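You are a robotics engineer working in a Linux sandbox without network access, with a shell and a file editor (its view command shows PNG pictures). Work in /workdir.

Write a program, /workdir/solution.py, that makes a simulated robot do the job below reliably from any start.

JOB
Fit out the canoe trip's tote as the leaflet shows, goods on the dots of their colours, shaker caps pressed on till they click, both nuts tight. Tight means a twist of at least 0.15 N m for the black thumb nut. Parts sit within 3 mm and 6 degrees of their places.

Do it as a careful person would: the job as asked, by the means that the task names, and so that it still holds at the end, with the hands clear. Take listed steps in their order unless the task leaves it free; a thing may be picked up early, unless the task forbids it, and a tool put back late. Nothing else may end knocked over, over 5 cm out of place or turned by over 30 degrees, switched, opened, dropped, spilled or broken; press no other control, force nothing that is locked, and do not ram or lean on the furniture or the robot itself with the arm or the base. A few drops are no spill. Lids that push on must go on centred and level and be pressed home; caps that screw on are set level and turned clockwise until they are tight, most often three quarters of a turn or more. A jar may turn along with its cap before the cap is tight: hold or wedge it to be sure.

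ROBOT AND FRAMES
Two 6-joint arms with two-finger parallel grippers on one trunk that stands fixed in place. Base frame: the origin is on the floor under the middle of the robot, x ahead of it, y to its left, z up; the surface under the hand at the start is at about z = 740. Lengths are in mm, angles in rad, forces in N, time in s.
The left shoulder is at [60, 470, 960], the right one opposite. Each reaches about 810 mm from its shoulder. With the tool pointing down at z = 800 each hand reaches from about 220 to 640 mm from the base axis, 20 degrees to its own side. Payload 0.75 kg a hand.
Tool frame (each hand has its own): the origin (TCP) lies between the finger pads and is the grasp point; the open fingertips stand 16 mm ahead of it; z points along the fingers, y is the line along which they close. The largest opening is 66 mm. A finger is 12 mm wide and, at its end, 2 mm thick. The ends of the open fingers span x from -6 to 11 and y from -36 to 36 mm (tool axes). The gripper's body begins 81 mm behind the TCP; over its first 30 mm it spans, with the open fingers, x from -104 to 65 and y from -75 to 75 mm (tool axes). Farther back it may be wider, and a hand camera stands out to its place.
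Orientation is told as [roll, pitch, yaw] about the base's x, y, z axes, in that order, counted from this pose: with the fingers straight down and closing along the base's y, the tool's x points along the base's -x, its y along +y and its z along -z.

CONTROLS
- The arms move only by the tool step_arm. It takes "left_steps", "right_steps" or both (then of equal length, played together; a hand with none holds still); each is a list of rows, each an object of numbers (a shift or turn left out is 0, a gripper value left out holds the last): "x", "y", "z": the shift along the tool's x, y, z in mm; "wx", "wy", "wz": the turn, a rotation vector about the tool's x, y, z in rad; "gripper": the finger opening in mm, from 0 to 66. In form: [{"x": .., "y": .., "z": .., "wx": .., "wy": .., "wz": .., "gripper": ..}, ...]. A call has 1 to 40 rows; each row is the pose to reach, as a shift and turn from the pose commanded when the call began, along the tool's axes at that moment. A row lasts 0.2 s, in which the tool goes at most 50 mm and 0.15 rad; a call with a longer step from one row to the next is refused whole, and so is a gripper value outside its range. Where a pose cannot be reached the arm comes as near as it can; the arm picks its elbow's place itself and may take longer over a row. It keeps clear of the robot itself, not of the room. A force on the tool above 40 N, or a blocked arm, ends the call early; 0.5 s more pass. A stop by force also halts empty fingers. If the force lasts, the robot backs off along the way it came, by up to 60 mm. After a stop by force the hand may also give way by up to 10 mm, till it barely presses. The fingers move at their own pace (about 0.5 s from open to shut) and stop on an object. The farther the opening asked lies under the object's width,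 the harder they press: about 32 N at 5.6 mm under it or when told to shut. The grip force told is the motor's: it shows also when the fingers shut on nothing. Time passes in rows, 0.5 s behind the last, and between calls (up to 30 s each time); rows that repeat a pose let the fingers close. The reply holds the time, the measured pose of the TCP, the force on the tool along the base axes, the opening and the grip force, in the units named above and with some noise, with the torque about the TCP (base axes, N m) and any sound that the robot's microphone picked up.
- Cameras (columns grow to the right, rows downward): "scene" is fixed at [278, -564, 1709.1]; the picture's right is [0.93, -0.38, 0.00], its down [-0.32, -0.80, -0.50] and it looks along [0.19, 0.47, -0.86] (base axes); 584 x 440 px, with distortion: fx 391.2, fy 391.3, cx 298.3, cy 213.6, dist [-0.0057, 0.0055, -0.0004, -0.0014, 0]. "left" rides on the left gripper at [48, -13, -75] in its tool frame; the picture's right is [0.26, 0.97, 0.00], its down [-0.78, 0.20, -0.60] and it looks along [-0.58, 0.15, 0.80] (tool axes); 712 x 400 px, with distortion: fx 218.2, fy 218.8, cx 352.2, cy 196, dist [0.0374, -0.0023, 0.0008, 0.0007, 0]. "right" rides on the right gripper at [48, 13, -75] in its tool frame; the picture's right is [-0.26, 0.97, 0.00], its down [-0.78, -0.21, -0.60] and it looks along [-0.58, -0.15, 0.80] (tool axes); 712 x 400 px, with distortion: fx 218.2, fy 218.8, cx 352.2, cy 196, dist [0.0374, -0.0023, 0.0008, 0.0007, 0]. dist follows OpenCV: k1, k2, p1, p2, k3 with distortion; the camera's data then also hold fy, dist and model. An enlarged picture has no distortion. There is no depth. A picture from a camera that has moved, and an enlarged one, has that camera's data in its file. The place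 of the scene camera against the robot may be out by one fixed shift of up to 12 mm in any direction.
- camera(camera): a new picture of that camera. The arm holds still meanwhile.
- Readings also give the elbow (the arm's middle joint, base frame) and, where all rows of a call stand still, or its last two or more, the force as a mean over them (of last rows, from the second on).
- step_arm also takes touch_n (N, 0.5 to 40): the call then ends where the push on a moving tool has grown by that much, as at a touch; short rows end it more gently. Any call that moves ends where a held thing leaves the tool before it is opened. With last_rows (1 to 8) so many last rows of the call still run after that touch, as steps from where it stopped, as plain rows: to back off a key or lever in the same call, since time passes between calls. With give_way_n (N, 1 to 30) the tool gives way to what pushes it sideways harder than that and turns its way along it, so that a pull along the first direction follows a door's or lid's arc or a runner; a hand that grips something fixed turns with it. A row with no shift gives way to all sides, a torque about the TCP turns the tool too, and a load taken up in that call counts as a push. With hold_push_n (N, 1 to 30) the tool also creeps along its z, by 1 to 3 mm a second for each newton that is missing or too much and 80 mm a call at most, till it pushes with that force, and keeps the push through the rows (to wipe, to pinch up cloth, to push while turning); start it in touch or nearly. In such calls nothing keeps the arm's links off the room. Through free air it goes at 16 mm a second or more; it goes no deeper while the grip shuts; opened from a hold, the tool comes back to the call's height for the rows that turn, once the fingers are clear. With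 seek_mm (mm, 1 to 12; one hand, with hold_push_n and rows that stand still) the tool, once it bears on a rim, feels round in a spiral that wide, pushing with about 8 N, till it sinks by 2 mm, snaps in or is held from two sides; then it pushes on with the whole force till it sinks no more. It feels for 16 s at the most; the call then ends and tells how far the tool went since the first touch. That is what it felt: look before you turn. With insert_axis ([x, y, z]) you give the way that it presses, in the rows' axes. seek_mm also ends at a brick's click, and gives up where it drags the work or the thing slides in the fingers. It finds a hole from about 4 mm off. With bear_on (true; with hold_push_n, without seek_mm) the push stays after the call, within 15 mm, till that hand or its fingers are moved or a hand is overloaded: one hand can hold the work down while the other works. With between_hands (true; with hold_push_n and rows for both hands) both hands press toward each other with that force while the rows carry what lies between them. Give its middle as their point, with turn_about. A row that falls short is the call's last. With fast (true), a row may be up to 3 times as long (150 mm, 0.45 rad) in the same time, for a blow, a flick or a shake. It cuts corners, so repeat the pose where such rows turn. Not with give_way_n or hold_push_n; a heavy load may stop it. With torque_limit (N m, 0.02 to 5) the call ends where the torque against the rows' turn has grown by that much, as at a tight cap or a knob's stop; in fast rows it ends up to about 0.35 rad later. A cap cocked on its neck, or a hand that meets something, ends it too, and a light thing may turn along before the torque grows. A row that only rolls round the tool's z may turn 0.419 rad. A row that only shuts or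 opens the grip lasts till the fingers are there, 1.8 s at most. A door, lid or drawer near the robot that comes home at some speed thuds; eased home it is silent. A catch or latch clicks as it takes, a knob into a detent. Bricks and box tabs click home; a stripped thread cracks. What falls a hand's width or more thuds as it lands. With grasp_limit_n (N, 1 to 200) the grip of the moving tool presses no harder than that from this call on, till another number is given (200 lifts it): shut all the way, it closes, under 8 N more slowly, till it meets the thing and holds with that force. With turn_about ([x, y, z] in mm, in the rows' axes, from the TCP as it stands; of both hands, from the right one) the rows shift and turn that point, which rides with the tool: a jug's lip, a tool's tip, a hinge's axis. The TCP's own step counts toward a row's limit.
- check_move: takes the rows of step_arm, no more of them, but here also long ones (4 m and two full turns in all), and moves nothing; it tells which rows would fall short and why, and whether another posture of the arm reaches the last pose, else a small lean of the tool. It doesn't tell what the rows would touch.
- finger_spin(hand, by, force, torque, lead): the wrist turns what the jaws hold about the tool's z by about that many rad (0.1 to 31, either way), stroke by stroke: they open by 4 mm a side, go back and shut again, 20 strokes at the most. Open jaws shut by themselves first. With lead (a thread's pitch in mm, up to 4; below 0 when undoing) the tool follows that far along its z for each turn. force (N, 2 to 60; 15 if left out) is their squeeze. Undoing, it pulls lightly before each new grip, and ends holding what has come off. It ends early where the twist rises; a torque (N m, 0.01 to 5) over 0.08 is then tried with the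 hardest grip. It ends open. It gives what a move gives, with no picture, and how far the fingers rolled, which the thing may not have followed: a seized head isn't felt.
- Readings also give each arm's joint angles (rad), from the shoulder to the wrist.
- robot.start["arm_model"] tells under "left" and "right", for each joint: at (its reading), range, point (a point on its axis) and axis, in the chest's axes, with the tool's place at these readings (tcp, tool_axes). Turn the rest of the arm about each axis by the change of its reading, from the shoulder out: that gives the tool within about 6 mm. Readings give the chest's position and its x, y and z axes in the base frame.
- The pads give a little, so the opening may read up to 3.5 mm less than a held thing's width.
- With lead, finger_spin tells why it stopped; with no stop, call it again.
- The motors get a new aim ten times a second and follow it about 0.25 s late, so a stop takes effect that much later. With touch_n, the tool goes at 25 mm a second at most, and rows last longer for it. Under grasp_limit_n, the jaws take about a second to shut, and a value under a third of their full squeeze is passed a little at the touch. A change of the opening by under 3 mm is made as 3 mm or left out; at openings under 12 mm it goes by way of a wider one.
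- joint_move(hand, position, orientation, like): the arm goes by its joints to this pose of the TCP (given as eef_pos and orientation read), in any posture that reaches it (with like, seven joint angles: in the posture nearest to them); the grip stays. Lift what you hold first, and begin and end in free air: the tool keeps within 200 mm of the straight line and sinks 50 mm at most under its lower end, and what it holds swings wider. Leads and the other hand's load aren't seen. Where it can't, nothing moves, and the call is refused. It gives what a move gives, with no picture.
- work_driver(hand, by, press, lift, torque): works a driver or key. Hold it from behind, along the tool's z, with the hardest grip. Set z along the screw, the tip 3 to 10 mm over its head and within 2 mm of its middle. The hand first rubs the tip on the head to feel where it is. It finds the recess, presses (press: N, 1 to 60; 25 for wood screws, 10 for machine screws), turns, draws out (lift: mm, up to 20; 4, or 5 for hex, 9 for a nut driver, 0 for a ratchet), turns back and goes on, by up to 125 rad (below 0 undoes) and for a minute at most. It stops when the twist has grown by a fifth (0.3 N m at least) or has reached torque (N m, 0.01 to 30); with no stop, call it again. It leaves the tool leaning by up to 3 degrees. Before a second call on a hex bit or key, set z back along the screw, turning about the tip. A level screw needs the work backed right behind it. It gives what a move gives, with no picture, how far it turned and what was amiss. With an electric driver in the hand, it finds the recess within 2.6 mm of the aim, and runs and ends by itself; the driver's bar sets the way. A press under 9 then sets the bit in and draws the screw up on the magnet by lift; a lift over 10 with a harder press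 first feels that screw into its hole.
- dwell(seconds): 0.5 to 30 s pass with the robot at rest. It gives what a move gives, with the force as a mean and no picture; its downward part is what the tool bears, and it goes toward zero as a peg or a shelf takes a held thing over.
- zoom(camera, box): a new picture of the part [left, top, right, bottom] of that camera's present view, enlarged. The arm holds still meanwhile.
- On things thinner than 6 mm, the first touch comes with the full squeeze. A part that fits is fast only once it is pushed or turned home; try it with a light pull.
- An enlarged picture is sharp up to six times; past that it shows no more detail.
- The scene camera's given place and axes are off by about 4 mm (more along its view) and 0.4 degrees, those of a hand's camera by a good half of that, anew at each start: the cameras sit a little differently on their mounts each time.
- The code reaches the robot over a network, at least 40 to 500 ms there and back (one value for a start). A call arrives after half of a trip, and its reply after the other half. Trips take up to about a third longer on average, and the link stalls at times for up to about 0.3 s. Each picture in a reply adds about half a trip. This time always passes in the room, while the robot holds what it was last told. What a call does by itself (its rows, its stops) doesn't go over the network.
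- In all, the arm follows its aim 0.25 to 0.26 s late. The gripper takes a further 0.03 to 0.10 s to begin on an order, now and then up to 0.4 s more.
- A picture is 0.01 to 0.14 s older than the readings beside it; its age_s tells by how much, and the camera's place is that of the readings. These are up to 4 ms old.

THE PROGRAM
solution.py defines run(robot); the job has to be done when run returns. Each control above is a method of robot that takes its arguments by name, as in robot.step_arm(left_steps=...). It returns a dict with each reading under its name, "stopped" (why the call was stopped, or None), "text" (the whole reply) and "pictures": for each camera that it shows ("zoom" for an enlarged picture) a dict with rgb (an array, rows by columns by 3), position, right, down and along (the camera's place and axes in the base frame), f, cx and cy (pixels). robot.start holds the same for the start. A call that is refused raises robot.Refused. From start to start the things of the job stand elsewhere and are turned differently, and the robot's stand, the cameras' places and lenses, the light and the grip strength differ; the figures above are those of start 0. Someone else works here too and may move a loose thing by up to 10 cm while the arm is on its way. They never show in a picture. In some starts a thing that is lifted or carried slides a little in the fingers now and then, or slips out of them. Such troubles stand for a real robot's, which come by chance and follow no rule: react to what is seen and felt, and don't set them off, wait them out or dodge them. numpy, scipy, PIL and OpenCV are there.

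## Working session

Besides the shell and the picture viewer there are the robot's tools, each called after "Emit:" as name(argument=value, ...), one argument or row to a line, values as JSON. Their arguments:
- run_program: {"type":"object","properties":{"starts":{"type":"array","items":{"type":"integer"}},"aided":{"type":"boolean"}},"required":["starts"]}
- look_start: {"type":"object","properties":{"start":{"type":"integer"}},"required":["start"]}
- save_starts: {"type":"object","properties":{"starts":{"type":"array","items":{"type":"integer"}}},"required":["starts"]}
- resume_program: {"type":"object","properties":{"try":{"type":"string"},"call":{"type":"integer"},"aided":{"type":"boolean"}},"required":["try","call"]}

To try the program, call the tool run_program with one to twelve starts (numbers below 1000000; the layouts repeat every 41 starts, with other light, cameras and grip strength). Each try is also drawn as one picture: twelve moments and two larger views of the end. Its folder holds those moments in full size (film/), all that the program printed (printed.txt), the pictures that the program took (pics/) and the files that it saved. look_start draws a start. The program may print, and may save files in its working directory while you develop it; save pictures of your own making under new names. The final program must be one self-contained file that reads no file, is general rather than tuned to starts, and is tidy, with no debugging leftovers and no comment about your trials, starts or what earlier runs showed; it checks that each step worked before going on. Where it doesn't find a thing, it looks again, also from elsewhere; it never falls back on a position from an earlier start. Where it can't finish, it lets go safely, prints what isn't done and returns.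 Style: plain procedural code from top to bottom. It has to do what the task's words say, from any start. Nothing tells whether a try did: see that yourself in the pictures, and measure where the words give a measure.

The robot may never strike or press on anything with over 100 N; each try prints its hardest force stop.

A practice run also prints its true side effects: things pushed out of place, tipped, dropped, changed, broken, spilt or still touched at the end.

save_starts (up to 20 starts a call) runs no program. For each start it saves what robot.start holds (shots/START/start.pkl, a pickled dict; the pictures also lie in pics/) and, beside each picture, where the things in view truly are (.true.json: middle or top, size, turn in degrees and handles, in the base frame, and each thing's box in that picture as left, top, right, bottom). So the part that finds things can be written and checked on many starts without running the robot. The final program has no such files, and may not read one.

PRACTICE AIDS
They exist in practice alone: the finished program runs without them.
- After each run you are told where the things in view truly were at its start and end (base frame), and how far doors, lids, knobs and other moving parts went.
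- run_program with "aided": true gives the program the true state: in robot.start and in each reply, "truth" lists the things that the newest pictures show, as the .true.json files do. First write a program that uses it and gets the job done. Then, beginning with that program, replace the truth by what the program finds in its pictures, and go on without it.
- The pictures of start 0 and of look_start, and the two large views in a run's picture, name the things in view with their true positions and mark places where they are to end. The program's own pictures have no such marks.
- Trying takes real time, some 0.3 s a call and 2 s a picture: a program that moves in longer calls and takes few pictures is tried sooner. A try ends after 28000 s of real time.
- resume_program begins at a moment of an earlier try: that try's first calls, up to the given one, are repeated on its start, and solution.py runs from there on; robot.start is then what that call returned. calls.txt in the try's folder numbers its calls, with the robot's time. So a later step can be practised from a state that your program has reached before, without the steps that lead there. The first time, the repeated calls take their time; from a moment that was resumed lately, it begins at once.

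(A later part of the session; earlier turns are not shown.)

```bash
cd /workdir/dev && sed -n 78,102p src/04_travel.py; cat src/06_calib.py src/07_survey.py
```

```text
        if min(room_for(parts, solids), off_base(hand, q)) < wanted:
            return False
    return True


def raised(hand, q, rise):
    """Joint angles for the tool that much higher, leaning and drawn in as far as the arm's reach asks."""
    T = true_tool(hand, q)
    out = heading(math.atan2(*(T[:3, 3] - SHOULDER[hand])[1::-1]))
    for k in range(30):
        axes = rot_about(np.cross(out, UP) * min(0.035 * k, 0.28)) @ T[:3, :3]
        higher = joints_for(hand, pose(T[:3, 3] + rise * UP - 15 * max(0, k - 8) * out, axes), -0.05)
        if higher is not None and np.abs(higher - q).max() < 1.5:
            return higher
    return None


def route(hand, start, goal):
    """The legs of a clear way between two postures, over all that stands on the table; None if there is none."""
    solids, known, rng = obstacles(hand), {}, np.random.default_rng(3)
    ends = [(true_tool(hand, q)[:3, 3], min(room_for(moving_parts(hand, q), solids), off_base(hand, q)))
            for q in (start, goal)]

    def legs_through(*stops):
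        stops = [start] + [q for q in stops if q is not None] + [goal]
# ---------------------------------------------------------------- finding the tote and calibrating the arms

TRIM_SIGMA = np.concatenate([np.radians([3, 2, 2, 6, 3, 3]), [2, 2, 2], np.radians([0.25] * 3),
                             np.radians([1e-3, 0.04, 0.08, 0.2, 0.2, 1e-3]), np.radians([0.1, 0.25, 0.1, 0.1, 0.1, 0.03]),
                             [3, 3, 1.5], np.radians([0.3, 0.3, 1e-3])])


def disc(inner, outer, cell):
    steps = cell * np.arange(-int(outer / cell), int(outer / cell) + 1)
    radius = np.hypot(*np.meshgrid(steps, steps))
    kernel = ((radius >= inner) & (radius <= outer)).astype(np.float32)
    return kernel / kernel.sum()


def find_dots(view, around, radius, yaws):
    """Look for the pattern of coloured dots; returns which dots were seen, and their places on the tote's floor."""
    cell, pad = 2.0, 60
    size = int(2 * radius / cell) + 2 * pad
    corner = np.array(around[:2]) - cell * size / 2
    image, seen = plan_view(view, TABLE + FLOOR, corner, (size, size), cell)
    image = np.log(image ** 2 / 255 + 12)
    inside, outside = (cv2.filter2D(image, -1, disc(a, b, cell)) for a, b in ((0, 11), (21, 27)))
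    uneven = np.sqrt(np.maximum(0, cv2.filter2D(image ** 2, -1, disc(0, 13, cell)) - cv2.filter2D(image, -1, disc(0, 13, cell)) ** 2).sum(2))
    tint, whole = inside - outside, cv2.filter2D(seen.astype(np.float32), -1, disc(0, 22, cell)) > 0.97
    likeness = []
    for wanted in DOT_TINTS:
        size_of, share = np.linalg.norm(wanted), tint @ wanted / (wanted @ wanted)
        astray = np.linalg.norm(tint - share[..., None] * wanted, axis=2) / size_of
        likeness.append((whole * np.exp(-(astray / 0.4) ** 2 - (np.log(np.maximum(share, 1e-3)) / 0.6) ** 2
                                        - (uneven / (0.3 * size_of)) ** 2)).astype(np.float32))
    near = [cv2.dilate(like, np.ones((7, 7))) for like in likeness]
    best = (0.0,)
    for yaw in yaws:
        for scale in (0.93, 1.0, 1.07):
            steps = np.rint(scale * DOTS @ rot_z(yaw).T / cell).astype(int)[:, :2]
            total = sum(like[pad + j:size - pad + j, pad + i:size - pad + i] for like, (i, j) in zip(near, steps))
            row, column = np.unravel_index(total.argmax(), total.shape)
            best = max(best, (total[row, column], steps + (pad + column, pad + row)), key=lambda entry: entry[0])
    which, places = [], []
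    for index, (i, j) in enumerate(best[1] if best[0] > 2 else ()):
        patch = likeness[index][j - 5:j + 6, i - 5:i + 6]
        if patch.size == 121 and patch.max() > 0.25:
            weights = np.maximum(patch - 0.6 * patch.max(), 0)
            middle = np.array([weights.sum(0), weights.sum(1)]) @ np.arange(-5, 6) / weights.sum()
            which.append(index)
            places.append([*(corner + cell * (middle + (i, j))), TABLE + FLOOR])
    dbg('    dots', best[0], which)  #DBG
    return which, np.array(places)


def laid_on(model, places):
    """The level pose that lays the model points on the places."""
    a, b = model - model.mean(0), places - places.mean(0)
    yaw = math.atan2((a[:, 0] * b[:, 1] - a[:, 1] * b[:, 0]).sum(), (a[:, :2] * b[:, :2]).sum())
    return flat(*(places.mean(0) - rot_z(yaw) @ model.mean(0))[:2], yaw)


def sight_of_tote(view, around, radius, yaws, doubt):
    """Where the camera stands in the tote's frame, from the dots and then the edges; None if it isn't plain to see."""
    which, places = find_dots(view, around, radius, yaws)
    if len(which) < 5:
        return None
    tote = {"kind": "tote", "pose": laid_on(DOTS[which], places)}
    pixels, dots, first = project(view, places), apply(tote["pose"], DOTS[which]), view["pose"]
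    scale = np.array([40, 40, 10, 0.1, 0.1, 0.1]) * doubt
    frame = pose(first[:3, 3])

    def misfit(x):
        trial = dict(view, pose=frame @ twisted(x * scale) @ inverse(frame) @ first)
        return np.concatenate([(project(trial, dots) - pixels).ravel() / (view["f"] / 250), x])

    view = dict(view, pose=frame @ twisted(least_squares(misfit, np.zeros(6), loss="soft_l1").x * scale) @ inverse(frame) @ first)
    for shift, turn in ((2.0, 2.0), (1.0, 0.5)):
        entry = loose(tote, shift, turn)
        (share, count), = fit([view], [tote], [entry], reach=12)
    dbg('    sight', share, count, entry['spread'][:3], np.degrees(entry['spread'][3:]))  #DBG
    if share < 0.45 or count < 150:
        return None
    return {"hand": view["hand"], "q": view["q"], "tote": inverse(view["pose"]) @ tote["pose"], "weight": entry["weight"]}


def calibrate(sights):
    """Fit both arms' errors and the tote's place to all sights of the tote; returns the tote's pose."""
    def camera(sight, trim):
        return true_tool(sight["hand"], sight["q"], trim) @ true_mount(sight["hand"], trim)

    roots = []
    for sight in sights:
        spread = np.linalg.inv(sight["weight"] + 1e-6 * np.eye(6)) + np.diag([0.2, 0.2, 0.2, 6e-4, 6e-4, 6e-4]) ** 2
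        roots.append(np.linalg.cholesky(np.linalg.inv(spread)).T)

    def misfits(x):
        trims = {"left": x[3:33] * TRIM_SIGMA, "right": x[33:] * TRIM_SIGMA}
        seat = inverse(flat(*x[:3]))
        return [root @ twist_of(seat @ camera(sight, trims[sight["hand"]]) @ sight["tote"]) for sight, root in zip(sights, roots)]

    seen = camera(sights[0], ARMS[sights[0]["hand"]]["trim"]) @ sights[0]["tote"]
    first = np.concatenate([seen[:2, 3], [yaw_of(seen)]] + [ARMS[hand]["trim"] / TRIM_SIGMA for hand in HANDS])
    x = least_squares(lambda x: np.concatenate(misfits(x) + [x[3:]]), first, loss="soft_l1", f_scale=3.0, x_scale="jac", max_nfev=25).x
    for hand, trim in zip(HANDS, x[3:].reshape(2, -1) * TRIM_SIGMA):
        ARMS[hand].update(trim=trim, stand=true_stand(hand, trim))
    dbg('  calib', len(sights), x[:2], math.degrees(x[2]), np.array([np.linalg.norm(m) for m in misfits(x)]).round(1))  #DBG
    return flat(*x[:3])


def lookout(hand, point, eye, yaw):
    """The tool pose whose camera stands at eye and has the point in the clear part of its picture."""
    sight = (np.asarray(point, float) - eye) / np.linalg.norm(np.asarray(point, float) - eye)
    axes = pointing_down(yaw)
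    clear = axes @ np.array([-math.sin(0.17), 0.0, math.cos(0.17)])
    turn = np.cross(clear, sight)
    axes = rot_about(turn / (np.linalg.norm(turn) + 1e-9) * math.acos(min(1.0, clear @ sight))) @ axes
    return pose(eye - axes @ MOUNT[hand][:3, 3], axes)


def calibration_stands(hand, tote, count):
    """Joint angles that differ as much as they can and from which the hand sees the dots."""
    rng = np.random.default_rng(2)
    dots, stands = apply(tote["pose"], DOTS), []
    for _ in range(2500):
        eye = apply(tote["pose"], (rng.uniform(-330, 330), rng.uniform(-190, 190), rng.uniform(290, 430)))
        T = lookout(hand, dots.mean(0) + rng.normal(size=3) * (40, 40, 0), eye, rng.uniform(-math.pi, math.pi))
        q = joints_for(hand, T, 0.15)
        if q is None or T[2, 3] < TABLE + STUD + 65 or T[0, 3] > tote["pose"][0, 3] + 60 or T[2, 2] > -0.7:
            continue
        view = wide_view(hand, T)
        rim = np.vstack([dots + 20 * heading(a) for a in (0, 1.57, 3.14, 4.71)])
        seen = in_frame(view, project(view, rim), 15) & ~hidden(rim, eye, solids_of(fingers(T, OPEN) + [tote], -0.3))
        if seen.reshape(4, 8).all(0).sum() >= 7:
            stands.append(q)
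        if len(stands) > 90:
            break
    chosen = [ARMS[hand]["q"]]
    for _ in range(min(count, len(stands))):
        chosen.append(max(stands, key=lambda q: min(np.linalg.norm((q - c) * (2, 2, 1.2, 2, 1.5, 0.5)) for c in chosen)))
    return sorted(chosen[1:], key=lambda q: q[5] * np.sign(-ARMS[hand]["q"][5] + 1e-6))


def find_tote_and_calibrate():
    sights, tote = [], None
    for hand in HANDS:
        park(hand)
    for hand in HANDS:
        for x, y, yaw in ((470, 30, 0.0), (560, 30, 0.0), (400, 30, 0.0), (480, 30, 3.0), (480, 150, 0.0), (480, -100, 0.0)):
            if tote is not None:
                x, y = (np.array((x, y)) - (470, 30)) / 2 + tote["pose"][:2, 3]
            eye = np.array([min(x - 110, 400), y * 0.6 + 130 * SIDE[hand], 1130])
            q = joints_for(hand, lookout(hand, (x, y, TABLE), eye, -yaw * SIDE[hand]))
            if q is None:
                continue
            sweep(hand, [q], 40.0)
            view = snap(hand, [(x + a, y + b, TABLE) for a in (-150, 150) for b in (-230, 230)])
            sight = sight_of_tote(view, (x, y), 220, np.radians(np.arange(0, 360, 4)), 1.0)
            if sight:
                break
        else:
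            raise Trouble("the tote isn't to be found")
        sights.append(sight)
        tote = {"kind": "tote", "name": "tote", "pose": calibrate(sights)}
        for number, q in enumerate(calibration_stands(hand, tote, STATE.get('ncal', 9))):
            sweep(hand, [q], 40.0)
            view = snap(hand, apply(tote["pose"], [(a, b, c) for a in (-140, 140) for b in (-74, 74) for c in (0, WALL)]))
            sight = sight_of_tote(view, tote["pose"][:3, 3], 50, yaw_of(tote["pose"]) + np.radians([-8, -4, 0, 4, 8]), 0.5)
            if sight:
                sights.append(sight)
                if number < 2:
                    tote["pose"] = calibrate(sights)
        tote["pose"] = calibrate(sights)
        park(hand)
    LOG.append(('sights', sights))  #DBG
    THINGS.append(tote)
    return tote


# ---------------------------------------------------------------- finding the loose things

SURVEY = (((250, 430), (280, 460), 0.0), ((330, 330), (470, 600), 0.9), ((330, 440), (470, 450), 0.0),
          ((410, 400), (690, 430), 0.0), ((370, 470), (480, 240), -1.1), ((390, 200), (700, 130), -0.1),
          ((340, 170), (500, 130), 0.0), ((330, 130), (390, -20), -0.9), ((260, 240), (390, 220), 0.0), ((270, 140), (290, 130), 0.0))


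def survey_views(attempt):
    """Pictures of the whole table from both hands; each attempt looks from other places."""
    views = []
    for hand in HANDS:
        s = SIDE[hand]
        for (ex, ey), (x, y), yaw in SURVEY:
            eye = np.array([ex, s * ey, 1160.0]) + 60 * min(attempt, 1) * heading(s * (2.1 * attempt - 0.5))
            T = lookout(hand, (x, s * y, TABLE), eye, s * yaw)
            q = joints_for(hand, T)
            if q is not None:
                sweep(hand, [q], 40.0)
                views.append(snap(hand, apply(T, [(x, y, 350) for x in (-70, 150) for y in (-300, 300)])))
            else: dbg('survey pose out of reach', hand, ex, ey)  #DBG
        park(hand)
    return views


CELL = 2.0
AREA = ((170.0, -760.0), (350, 760))
ROUND = ("flask", "shaker", "capped shaker", "tin", "cap", "nut")
YAWS = {"table": (2, 0.25), "leaflet": (20, 1), "tote": (60, 1.5), "rack": (15, 1), "bar": (90, 1.5),
        **{kind: (0, 1) for kind in ROUND}}
COLOURS = {
    "oil flask": (0.17, 0.02, -0.80), "syrup flask": (0.11, -0.39, -0.92), "soap flask": (-0.63, -0.31, -0.02),
    "match tin": (-0.34, -0.34, -0.35), "salt shaker": (0.04, 0.01, -0.02), "pepper shaker": (-0.96, -0.99, -1.0),
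    "cinnamon shaker": (-0.28, -0.71, -1.02), "chili shaker": (-0.15, -0.94, -1.02),
    "cap": (-0.70, -0.20, -0.52), "nut": (-0.75, -0.78, -0.75),
}
PATTERNS = {
    "table": {0: SHAPES["table"]["edges"]},
    "leaflet": {0: edge((0, -212, 0), (0, 212, 0)), 84: edge((48.5, -202, 0), (48.5, 202, 0))},
    "tote": {52: np.vstack([edge((-x, -y, 0), (x, -y, 0), (x, y, 0), (-x, y, 0), (-x, -y, 0)) for x, y in ((139.5, 73.5), (129.5, 63.5))])},
    "long divider": {60: np.vstack([edge((-134, y, 0), (134, y, 0)) for y in (-2.5, 2.5)])},
    "short divider": {60: np.vstack([edge((-68, y, 0), (68, y, 0)) for y in (-2.5, 2.5)])},
    "bar": {14: np.vstack([edge((-134, y, 0), (134, y, 0)) for y in (-11, 11)]
                          + [ring(x, 0, 0, r) for x in (-STUD_X, STUD_X) for r in (13, 13, 4, 4)])},
    "nut": {14: np.vstack([ring(0, 0, 0, 13.5), ring(0, 0, 0, 3.5)])},
    "cap": {14: ring(0, 0, 0, 23.2)},
    "shaker": {74: ring(0, 0, 0, 23.9), 84: ring(0, 0, 0, 18)},
    "flask": {88: ring(0, 0, 0, 24.3), 114: ring(0, 0, 0, 13.2)},
    "tin": {95: ring(0, 0, 0, 22.6)},
}


def edge_map(views, z, area):
    """Where the views agree on an edge in the plane z over the table, as twice its angle in a complex number."""
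    total, count = 0, 0.7
    for view in views:
        image, seen = plan_view(view, TABLE + z, *area, CELL)
        slope = (cv2.Sobel(image, -1, 1, 0) + 1j * cv2.Sobel(image, -1, 0, 1)) / 8
        doubled = (slope ** 2).sum(2)
        seen = cv2.erode(seen.astype(np.uint8), np.ones((3, 3)))
        total, count = total + seen * doubled / (np.abs(doubled) + 3.0 ** 2), count + seen
    return (total / count).astype(np.complex64)


def pattern_of(thing):
    if thing["kind"] != "rack":
        return PATTERNS[thing["kind"]]
    seats = [(inverse(thing["pose"]) @ rider["pose"], PATTERNS[rider["kind"]][60]) for rider in riders_of(thing)]
    return {68: np.vstack([rows + (*seat[:2, 3], 0, 0, 0, 0) for seat, rows in seats])}


def matches(maps, views, area, pattern, yaws, count):
    """The best few level poses for a thing, by how well its pattern of edges lies on the maps."""
    best, turn = -1.0, 0.0
    for yaw in yaws:
        score = 0.0
        for z, rows in pattern.items():
            if z not in maps:
                maps[z] = edge_map(views, z, area)
            points, along = rows[:, :3] @ rot_z(yaw).T / CELL, rows[:, 3:] @ rot_z(yaw).T
            half = np.abs(points[:, :2]).max(0).astype(int) + 2
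            doubled = -(along[:, 0] + 1j * along[:, 1]) ** 2 / len(rows) / len(pattern)
            for part in (np.real, np.imag):
                kernel = np.zeros(2 * half[::-1] + 1, np.float32)
                np.add.at(kernel, tuple((np.rint(points[:, :2]).astype(int) + half).T[::-1]), part(doubled))
                score = score + cv2.filter2D(part(maps[z]).copy(), -1, kernel, borderType=cv2.BORDER_CONSTANT)
        best, turn = np.maximum(best, score), np.where(score > best, yaw, turn)
    peaks = np.argwhere(best == cv2.dilate(best, np.ones((15, 15))))
    peaks = peaks[np.argsort(-best[tuple(peaks.T)])[:count]]
    return [(best[j, i], flat(area[0][0] + CELL * i, area[0][1] + CELL * j, turn[j, i])) for j, i in peaks]


def colour_of(thing, views):
    """The colour of a round thing, as the logarithm of its ratio to the table's around it."""
    heights, radius = {"nut": ((12,), 9), "cap": ((14,), 15), "flask": ((25, 45, 93), 24)}.get(thing["kind"], ((15, 30, 42), 23.9))
    turns = np.arange(24) * math.pi / 12
    points = apply(thing["pose"], [(*((20 if z == 93 else radius) * heading(a))[:2], z) for z in heights for a in turns])
    around = apply(thing["pose"], [r * heading(a) for r in (45, 70, 95) for a in turns])
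    solids, ratios = solids_of([t for t in THINGS if t is not thing] + [thing], -0.5), []
    for view in views:
        colours = []
        for places in (points, around):
            pixels = project(view, places)
            keep = in_frame(view, pixels) & ~hidden(places, view["pose"][:3, 3], solids) & ~covered(view, places)
            colours.append(2 * np.log(sampled(toned(view), pixels[keep][None])[0] + 8) if keep.sum() > 5 else None)
        if colours[0] is not None and colours[1] is not None:
            ratios.extend(colours[0] - np.median(colours[1], axis=0))
    return np.median(ratios, axis=0) if ratios else np.full(3, 9.0)


def colour_miss(name, colour):
    miss = colour - COLOURS.get(name, colour)
    return np.linalg.norm(miss - 0.65 * miss.mean())


def has_room(thing, T):
    """Whether the thing at T would be on the table and clear of all that is known."""
    points = skin_of(thing) * (0.8, 0.8, 0.8) + (0, 0, 1)
    for table in named("table"):
        x, y, _ = apply(inverse(table["pose"]) @ T, (0, 0, 0))
        if x < (300 if thing["kind"] == "leaflet" else 5) or abs(y) > 645:
            return False
    others = [known for known in THINGS if known["kind"] != "table" and known is not thing and known.get("on") is not thing]
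    return gap(apply(T, points), solids_of(others)) > 0


def refine(thing, views):
    """Fit a thing that stands on the table to the pictures that show most of it; returns how well it fits."""
    group = [thing] + riders_of(thing)
    views = sorted(views, key=lambda view: -sum(len(outline(view, part, THINGS)[0]) for part in group))[:3]
    turn = 0.0 if thing["kind"] in ROUND else 0.7
    return overall(fit(views, group, [loose(thing, (2, 2, 0.3), (0, 0, turn))], reach=8))


def search(wanted, views, area, maps, yaws):
    """Look for things of one kind, and add those that are found to the known things; returns the others."""
    kind, found = wanted[0]["kind"], []
    for score, T in matches(maps, views, area, pattern_of(wanted[0]), yaws, len(wanted) + 12):
        trial = {"kind": kind, "pose": T}
        if score > 0.36 and len(found) < len(wanted) + 2 and (kind == "table" or has_room(wanted[0], T)):
            colour = colour_of(trial, views) if kind in ROUND else np.zeros(3)
            found.append((T, [score - 0.6 * max(0.0, colour_miss(thing["name"], colour) - 0.15) for thing in wanted]))
    scores = np.array([row for _, row in found]).reshape(-1, len(wanted))
    dbg('    search', kind, scores.max(1, initial=0))  #DBG
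    for row, column in zip(*linear_sum_assignment(scores, maximize=True)):
        if scores[row, column] > 0.36:
            put(wanted[column], found[row][0])
            THINGS.append(wanted[column])
            refine(wanted[column], views)
    return [thing for thing in wanted if not any(thing is known for known in THINGS)]


def new_thing(name, kind=None):
    return {"kind": kind or name, "name": name, "pose": flat(0, 0)}


def named(name):
    return [thing for thing in THINGS if thing["name"] == name]


def survey(missing, views):
    """Find the missing things on the table, with more pictures from elsewhere as long as some don't show."""
    for attempt in range(3):
        views, maps = views + (survey_views(attempt) if attempt else []), {}
        for kind, (most, step) in YAWS.items():
            wanted = [thing for thing in missing if thing["kind"] == kind]
            if wanted:
                yaws = yaw_of(wanted[0]["pose"]) + np.radians(np.arange(-most, most + step / 2, step))
                missing = [thing for thing in missing if thing["kind"] != kind] + search(wanted, views, AREA, maps, yaws)
        if not missing:
            return
    raise Trouble("not to be found: " + ", ".join(thing["name"] for thing in missing))


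def find_all():
    """Find everything that the job needs, and what stands around it."""
    rack = new_thing("rack")
    for y in RACK_ROWS:
        THINGS.append(dict(new_thing("short divider" if y else "long divider"), on=rack, pose=flat(0, y, z=TABLE + 8)))
    missing = [new_thing("table"), new_thing("leaflet"), rack, new_thing("bar")]
    missing += [new_thing(name, kind) for name, (kind, *_) in GOODS.items()]
    survey(missing + [new_thing(name) for name in ["cap"] * 4 + ["nut"] * 2], survey_views(0))


def find_again():
    """Find anew all that stands loose on the table."""
    views = survey_views(0)
    missing = [thing for thing in THINGS if thing["kind"] in ROUND + ("bar",) and not thing.get("on")]
    for thing in missing:
        forget(thing)
    for thing in named("tote") + named("rack"):
        if (thing["kind"] == "tote" or riders_of(thing)) and refine(thing, views) < 0.4:
            missing.append(thing)
            forget(thing)
    survey(missing, views)
```

```bash
cd /workdir/dev && cat src/08_plan.py src/09_handle.py
```

```text
# ---------------------------------------------------------------- choosing grips

# For each kind: the places along it and the heights at which the fingers may pinch it, its width there, its top,
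# and how high over its seat in the tote it is clear of all around.
HOLDS = {
    "long divider": ((-46, -33, -20, 20, 33, 46), (42,), 5.0, 60.0, 58.0),
    "short divider": ((-44, -36, -28, -21, 21, 28, 36, 44), (42, 49), 5.0, 60.0, 75.0),
    "bar": ((-50, -25, 0, 25, 50), (9.5,), 24.0, 16.0, 41.0),
    "flask": ((0,), (66, 76), 48.6, 114.0, 72.0),
    "tin": ((0,), (66, 76), 46.6, 95.0, 72.0),
    "shaker": ((0,), (60, 67), 47.8, 84.0, 72.0),
    "capped shaker": ((0,), (60, 67), 47.8, 89.0, 72.0),
    "cap": ((0,), (10,), 47.6, 14.0, 35.0),
    "nut": ((0,), (8.5,), 27.3, 12.0, 30.0),
}
LEANS = np.radians([0, 6, 12, 18, 24, 30, 36, 42, 48, 54, 60, 66])


def grip_at(x, z, lean, aside=1.5):
    """The tool's pose in a thing's frame when the ends of the fingers pinch the point (x, 0, z)."""
    return pose((x, 0, z), pointing_down(0.0, lean)) @ pose((-aside, 0, -10))


def grips_of(kind):
    """The ways to hold a kind of thing, with their costs, the best first."""
    places, heights, *_ = HOLDS[kind]
    grips = []
    for lean in np.unique(np.concatenate([LEANS, -LEANS])):
        for x in places:
            for z in heights:
                low = max(z, 2.0 + 6.5 * math.cos(lean) + 7 * abs(math.sin(lean)))
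                grips.append(((lean / 0.6) ** 2 + (x / 90) ** 2 + (z - heights[0]) / 100, lean,
                              grip_at(x, low, lean, 0.0 if kind == "nut" else 1.5)))
    return sorted(grips, key=lambda grip: grip[0])


def site(thing, P, opening, rise, most_lean=1.2, among=None):
    """A place where a thing is taken or left: the fingers open that much, and go straight up and down by rise."""
    but = [known for known in among or THINGS if known is not thing]
    return {"thing": thing, "pose": P, "opening": min(OPEN, HOLDS[thing["kind"]][2] + opening), "rise": rise,
            "most lean": most_lean, "stances": {}, "solids": solids_of(but),
            "finger solids": solids_of([known for known in but if known["kind"] != "table"])}


def seat_site(thing, P, among=None):
    """The place of a thing in the tote."""
    return site(thing, P, 7.0, HOLDS[thing["kind"]][4], 0.0 if thing["kind"] == "nut" else 1.2, among)


def room_at(place, hand, q):
    parts = arm_parts(hand, q, place["opening"])
    room = min(room_for(parts[2:3], place["solids"]), off_base(hand, q) - 4)
    return room if room < 0 else min(room, room_for(parts[:2], place["finger solids"]) + 2.5)


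def stances(place, hand, lean, grip):
    """The turns of the thing about its upright at which this hand can work at the place with this grip, and their costs."""
    key = hand, grip.tobytes()
    if key not in place["stances"]:
        found = place["stances"][key] = []
        turns = np.arange(0, 360, 10 if place["thing"]["kind"] in ROUND else 180) if abs(lean) <= place["most lean"] else ()
        for turn in np.radians(turns):
            P = place["pose"] @ pose(axes=rot_z(turn))
            T = P @ grip
            if np.linalg.norm(apply(T, (0, 0, -WRIST_TO_TCP)) - SHOULDER[hand]) > 620:
                continue
            q, top = joints_for(hand, T, 0.08), joints_for(hand, shifted(T, place["rise"] * UP), 0.02)
            room = -1 if q is None or top is None or np.abs(q - top).max() > 0.9 else room_at(place, hand, q)
            if room > 4.5:
                cost = 0.08 * max(0.0, 11 - room) + 0.02 * q[5] ** 2 + 0.03 * q[3] ** 2 + 2 * max(0.0, 0.62 - top[2])
                found.append({"cost": cost, "pose": P, "q": q})
    return place["stances"][key]


def best_carry(source, target, limit=9.0):
    """The best hand, grip and stances for carrying a thing from one place to another; None if there is none."""
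    best = None
    for cost, lean, grip in grips_of(source["thing"]["kind"]):
        for hand in HANDS:
            if cost < limit and stances(source, hand, lean, grip):
                for b in stances(target, hand, lean, grip):
                    for a in stances(source, hand, lean, grip):
                        total = cost + a["cost"] + b["cost"] + 0.03 * (a["q"][5] - b["q"][5]) ** 2
                        if total < limit:
                            limit, best = total, {"cost": total, "hand": hand, "grip": grip, "lean": lean, "from": a, "to": b}
    return best


def source_of(thing):
    """The place from which a thing is to be taken."""
    if thing.get("on") is named("tote")[0]:
        return seat_site(thing, thing["pose"])
    top = HOLDS[thing["kind"]][3]
    return site(thing, thing["pose"], 12.0 if "divider" in thing["kind"] else 20.0, max(30.0, top - HOLDS[thing["kind"]][1][0] + 22))


def free_spots(thing, yaws=(0.0,)):
    """Poses on the table where the thing would stand well clear of all others."""
    table, skin_points = named("table")[0]["pose"], skin_of(thing)
    solids = solids_of([known for known in THINGS if known is not thing and known["kind"] != "table"])
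    spots = [table @ flat(x, y, yaw, 0.0) for x in range(45, 420, 25) for y in range(-575, 576, 25) for yaw in yaws]
    return [flat(*P[:2, 3], yaw_of(P)) for P in spots
            if on_table(apply(P, skin_points), 15, 430) and gap(apply(P, skin_points), solids) > 24]


def on_table(points, near, far):
    """Whether the points lie over the table, between these distances from its front edge."""
    x, y, _ = apply(inverse(named("table")[0]["pose"]), points).T
    return x.min() > near and x.max() < far and np.abs(y).max() < 625


def beyond(hand, P):
    """How far a place lies outside the ring in which the hand works upright."""
    distance = np.linalg.norm((P[:3, 3] - SHOULDER[hand])[:2])
    return max(0.0, distance - 555, 330 - distance)


def next_carry(thing, target):
    """The next carry toward a place: right to it, or to a spot on the table from which the hands manage better."""
    source = source_of(thing)
    direct = best_carry(source, target)
    limit = 12.0 if direct is None else direct["cost"] - 0.8
    if limit > 0.2 and thing["kind"] in ROUND:
        first, second = best_carry(source, source), best_carry(target, target)
        if first is None or second is None:
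            return None
        slack = beyond(first["hand"], source["pose"])
        spots = sorted(free_spots(thing), key=lambda P: 2 * beyond(second["hand"], P) + max(0.0, beyond(first["hand"], P) - slack)
                       + 0.1 * np.linalg.norm(P[:3, 3] - source["pose"][:3, 3]))
        tried = []
        for P in spots:
            if len(tried) >= (6 if direct else 14) or limit < 0.6 * first["cost"] + second["cost"] + 0.15:
                break
            if all(np.linalg.norm(P[:3, 3] - other[:3, 3]) > 45 for other in tried):
                tried.append(P)
                spot = dict(source, pose=P, stances={})
                onward = best_carry(spot, target, limit - 0.6 * first["cost"])
                there = onward and best_carry(source, spot, (limit - onward["cost"]) / 0.6)
                if there:
                    limit, direct = 0.6 * there["cost"] + onward["cost"], dict(there, relay=True)
    return direct


# ---------------------------------------------------------------- looking, taking and leaving

def corners_of(thing):
    return apply(thing["pose"], np.vstack(SHAPES[thing["kind"]]["corners"]))


def around(P, half, height):
    return apply(P, [(a * half, b * half, z) for a in (-1, 1) for b in (-1, 1) for z in (0, height)])


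def level(thing):
    put(thing, flat(*thing["pose"][:2, 3], yaw_of(thing["pose"])))


def fit_standing(views, thing, doubt=2.5):
    """Fit a thing that stands on the table, with all that is on it; raises Trouble if it isn't there."""
    level(thing)
    group = [thing] + [rider for rider in riders_of(thing)]
    entry = loose(thing, (doubt, doubt, 0.3 if thing["kind"] == "bar" else 0.8), (0.15, 0.15, 0.0 if thing["kind"] in ROUND else 0.3 * doubt))
    shares = fit(views, group, [entry])
    dbg('    fit', thing['name'], overall(shares), sum(n for _, n in shares), 'moved', six(inverse(entry['first']) @ thing['pose']))  #DBG
    if overall(shares) < 0.42:
        put(thing, entry["first"])
        raise Trouble(f"the {thing['name']} isn't where it was")


def fit_upright(views, thing):
    """Fit a round thing that stands in the tote, by itself; returns the share of its edges that were found."""
    tote = thing["on"]["pose"]
    thing["pose"] = tote @ flat(*apply(inverse(tote), thing["pose"][:3, 3])[:2], z=FLOOR)
    entry = loose(thing, (2, 2, 0.3), (0.2, 0.2, 0))
    share = overall(fit(views, [thing], [entry]))
    dbg('    upright', thing['name'], share, thing['pose'][:3, 3] - entry['first'][:3, 3])  #DBG
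    if share < 0.4:
        thing["pose"] = entry["first"]
    return share


def fit_held(views, hand, base=None):
    """Fit the thing in the hand, which may have slid in the fingers, and the one that it is going to."""
    held, T = ARMS[hand]["held"], tool(hand)
    items = [held] + [view for view in views if view["hand"] != hand] + ([] if base is None else [base])
    if base is not None:
        level(base)
    firsts, best = [item["pose"] for item in items], None
    for slide in (1.5, 5.0):
        free = [loose(held, (slide, 0.3, slide), (0.3, slide, 0.3), T @ pose((0, 0, 10)))]
        free += [loose(view, 1.5, 0.3, T) for view in views if view["hand"] != hand]
        free += [] if base is None else [loose(base, (2, 2, 0.8), (0.15, 0.15, 0.6), pose((*T[:2, 3], TABLE)))]
        shares = fit(views, [held] + ([] if base is None else [base] + riders_of(base)), free)
        dbg('    held', held['name'], np.array(shares[0]), overall(shares[1:]), 'slid', six(inverse(T @ pose((0, 0, 10))) @ held['pose'] @ inverse(held['in hand']) @ pose((0, 0, 10))), 'base', six(inverse(free[-1]['about']) @ free[-1]['item']['pose'] @ inverse(free[-1]['first']) @ free[-1]['about']))  #DBG
        if best is None or overall(shares[:1]) > best[0] + 0.05:
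            best = overall(shares[:1]), overall(shares[1:]), [item["pose"] for item in items]
        for item, first in zip(items, firsts):
            put(item, first)
        if best[0] > 0.68:
            break
    if base is not None and best[1] < 0.35:
        raise Trouble(f"the {base['name']} isn't where it was")
    for item, fitted in zip(items, best[2]):
        put(item, fitted)
    held["in hand"] = inverse(T) @ held["pose"]


def watch(hand, points, toward, distance=280.0):
    """Move a free hand to where its camera sees as many of the points as it can, looking roughly along toward."""
    rng, middle, stands = np.random.default_rng(4), points.mean(0), []
    solids, blinds = obstacles(hand), solids_of(THINGS + other_arm(hand), -0.6)
    for _ in range(500):
        yaw, pitch = rng.uniform(-math.pi, math.pi), rng.uniform(0.5, 1.3)
        sight = math.cos(pitch) * heading(yaw) - math.sin(pitch) * UP
        eye = middle - sight * distance * rng.uniform(0.8, 1.5)
        T = lookout(hand, middle, eye, yaw + rng.normal() * 0.6)
        q = joints_for(hand, T, 0.1)
        if q is not None and T[2, 3] > TABLE + 190 and T[2, 2] < -0.45:
            view = wide_view(hand, T)
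            seen = in_frame(view, project(view, points), 20) & ~hidden(points, eye, blinds) & ~hidden(points, eye, solids_of(fingers(T, OPEN), 2.0))
            stands.append((3 * seen.mean() + abs(sight @ toward) - np.linalg.norm(eye - middle) / distance, q))
    open_wide(hand)
    stands = [q for _, q in sorted(stands, key=lambda stand: -stand[0]) if room_for(moving_parts(hand, q), solids) >= FAR]
    for q in stands[:6]:
        legs = route(hand, ARMS[hand]["aim"], q)
        if legs:
            return follow(hand, legs)
    raise Trouble(f"the {hand} hand finds no place to look from")


def open_wide(hand):
    if ARMS[hand]["width"] < OPEN - 3:
        set_fingers(hand, OPEN)


def grasp(thing, hand, grip, opening, rise, width):
    """Look at the thing from right above, and grip it where it is that wide."""
    arm = ARMS[hand]
    travel(hand, posture(hand, shifted(thing["pose"] @ grip, rise * UP)))
    open_wide(hand)
    views = [snap(hand, corners_of(thing), 15)]
    fit_standing(views, thing.get("on") or thing)
    if opening < OPEN - 3:
        set_fingers(hand, opening)
    T = thing["pose"] @ grip
    glide(hand, shifted(T, 12 * UP))
    settle(hand, T, [(0, 0, 10)], 0.6 if thing["kind"] == "nut" else 1.0)
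    close_on(hand, width)
    dbg('  gripped', thing['name'], arm['width'], six(inverse(T) @ tool(hand)))  #DBG
    if abs(arm["width"] + 1.2 - width) > 3.0:
        set_fingers(hand, opening)
        glide(hand, shifted(T, rise * UP))
        raise Trouble(f"the {thing['name']} isn't in the fingers")
    seat = inverse(tool(hand)) @ thing["pose"]
    thing["in hand"] = shifted(seat, (0, -(seat @ grip @ (0, 0, 10, 1))[1], 0))
    arm["held"] = thing


def take(thing, plan):
    """Grip the thing as planned, and lift it."""
    hand, place = plan["hand"], source_of(thing)
    thing["pose"] = plan["from"]["pose"]
    grasp(thing, hand, plan["grip"], place["opening"], place["rise"], HOLDS[thing["kind"]][2])
    thing.update(home=(thing["pose"], thing.get("on")), on=None)
    lift(hand, place["rise"])


def lift(hand, rise):
    if not glide(hand, shifted(tool(hand), rise * UP)):
        raise Trouble(f"the {hand} hand was stopped on its way up")


def let_go(hand, opening, rise):
    """Open the fingers and lift them straight off the thing."""
    set_fingers(hand, min(OPEN, opening))
    ARMS[hand]["held"] = None
    lift(hand, rise)


def over(hand, P, height):
    """The tool pose that holds the thing in the hand that high over the pose P."""
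    return shifted(P @ inverse(ARMS[hand]["held"]["in hand"]), height * UP)


def hover(hand, P, height, marks, within):
    """Bring the held thing that high over P, with its marks right to within that much sideways."""
    settle(hand, over(hand, P, height), apply(ARMS[hand]["held"]["in hand"], marks), within)


def lower(hand, P, height, pace=6.0):
    """Push the held thing down to that height over P; returns how far over P it got."""
    if not glide(hand, over(hand, P, height), pace, pressing=True):
        raise Trouble(f"the {hand} hand was stopped on its way down")
    dbg('    lower', height, six(inverse(P) @ ARMS[hand]['held']['pose']), ARMS[hand]['force'])  #DBG
    return ARMS[hand]["held"]["pose"][2, 3] - P[2, 3]


def off_by(thing, P, marks=((0, 0, 0),)):
    """How far the thing's marks lie from their places, sideways and in height."""
    miss = apply(thing["pose"], marks) - apply(P, marks)
    return np.linalg.norm(miss[:, :2], axis=1).max(), np.abs(miss[:, 2]).max()


def stand(hand, P, within):
    """Stand the held thing down at P; it is lifted and set down again while it lands too far off."""
    for attempt in range(5):
        hover(hand, P, 3, [(0, 0, 0)], 0.7 * within)
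        height = lower(hand, P, -2.5, 4.0)
        if height > 4.0:
            raise Trouble(f"the {ARMS[hand]['held']['name']} doesn't go down")
        if off_by(ARMS[hand]["held"], P)[0] < within * (1 + 0.15 * attempt):
            return


def set_down(hand, P, base=None):
    """Stand the held thing at P, on the table or on the base that it came from."""
    thing = ARMS[hand]["held"]
    place = source_of(dict(thing, on=base))
    travel(hand, posture(hand, over(hand, P, place["rise"])))
    fit_held([snap(hand, corners_of(thing), 15)], hand)
    if base is not None:
        hover(hand, P, place["rise"] - 12, [(0, 0, 0)], 0.6)
    lower(hand, P, 8, 12.0)
    lower(hand, P, -3, 4.0)
    let_go(hand, place["opening"], place["rise"])
    thing.update(on=base, pose=flat(*thing["pose"][:2, 3], yaw_of(thing["pose"]), P[2, 3]))


def fetch(thing, base, seat):
    """Bring the thing into the hand that can take it to its seat on the base; returns that hand and the seat as turned for it."""
    for _ in range(4):
        plan = next_carry(thing, seat_site(thing, base["pose"] @ seat))
        if plan is None:
            raise Trouble(f"no hand can bring the {thing['name']} to its place")
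        dbg('plan', thing['name'], plan['hand'], plan['cost'], math.degrees(plan['lean']), plan.get('relay'), plan['to']['pose'][:2, 3])  #DBG
        turned = inverse(base["pose"]) @ plan["to"]["pose"]
        take(thing, plan)
        if not plan.get("relay"):
            return plan["hand"], turned
        set_down(plan["hand"], plan["to"]["pose"])
    raise Trouble(f"the {thing['name']} doesn't get to its place")
```

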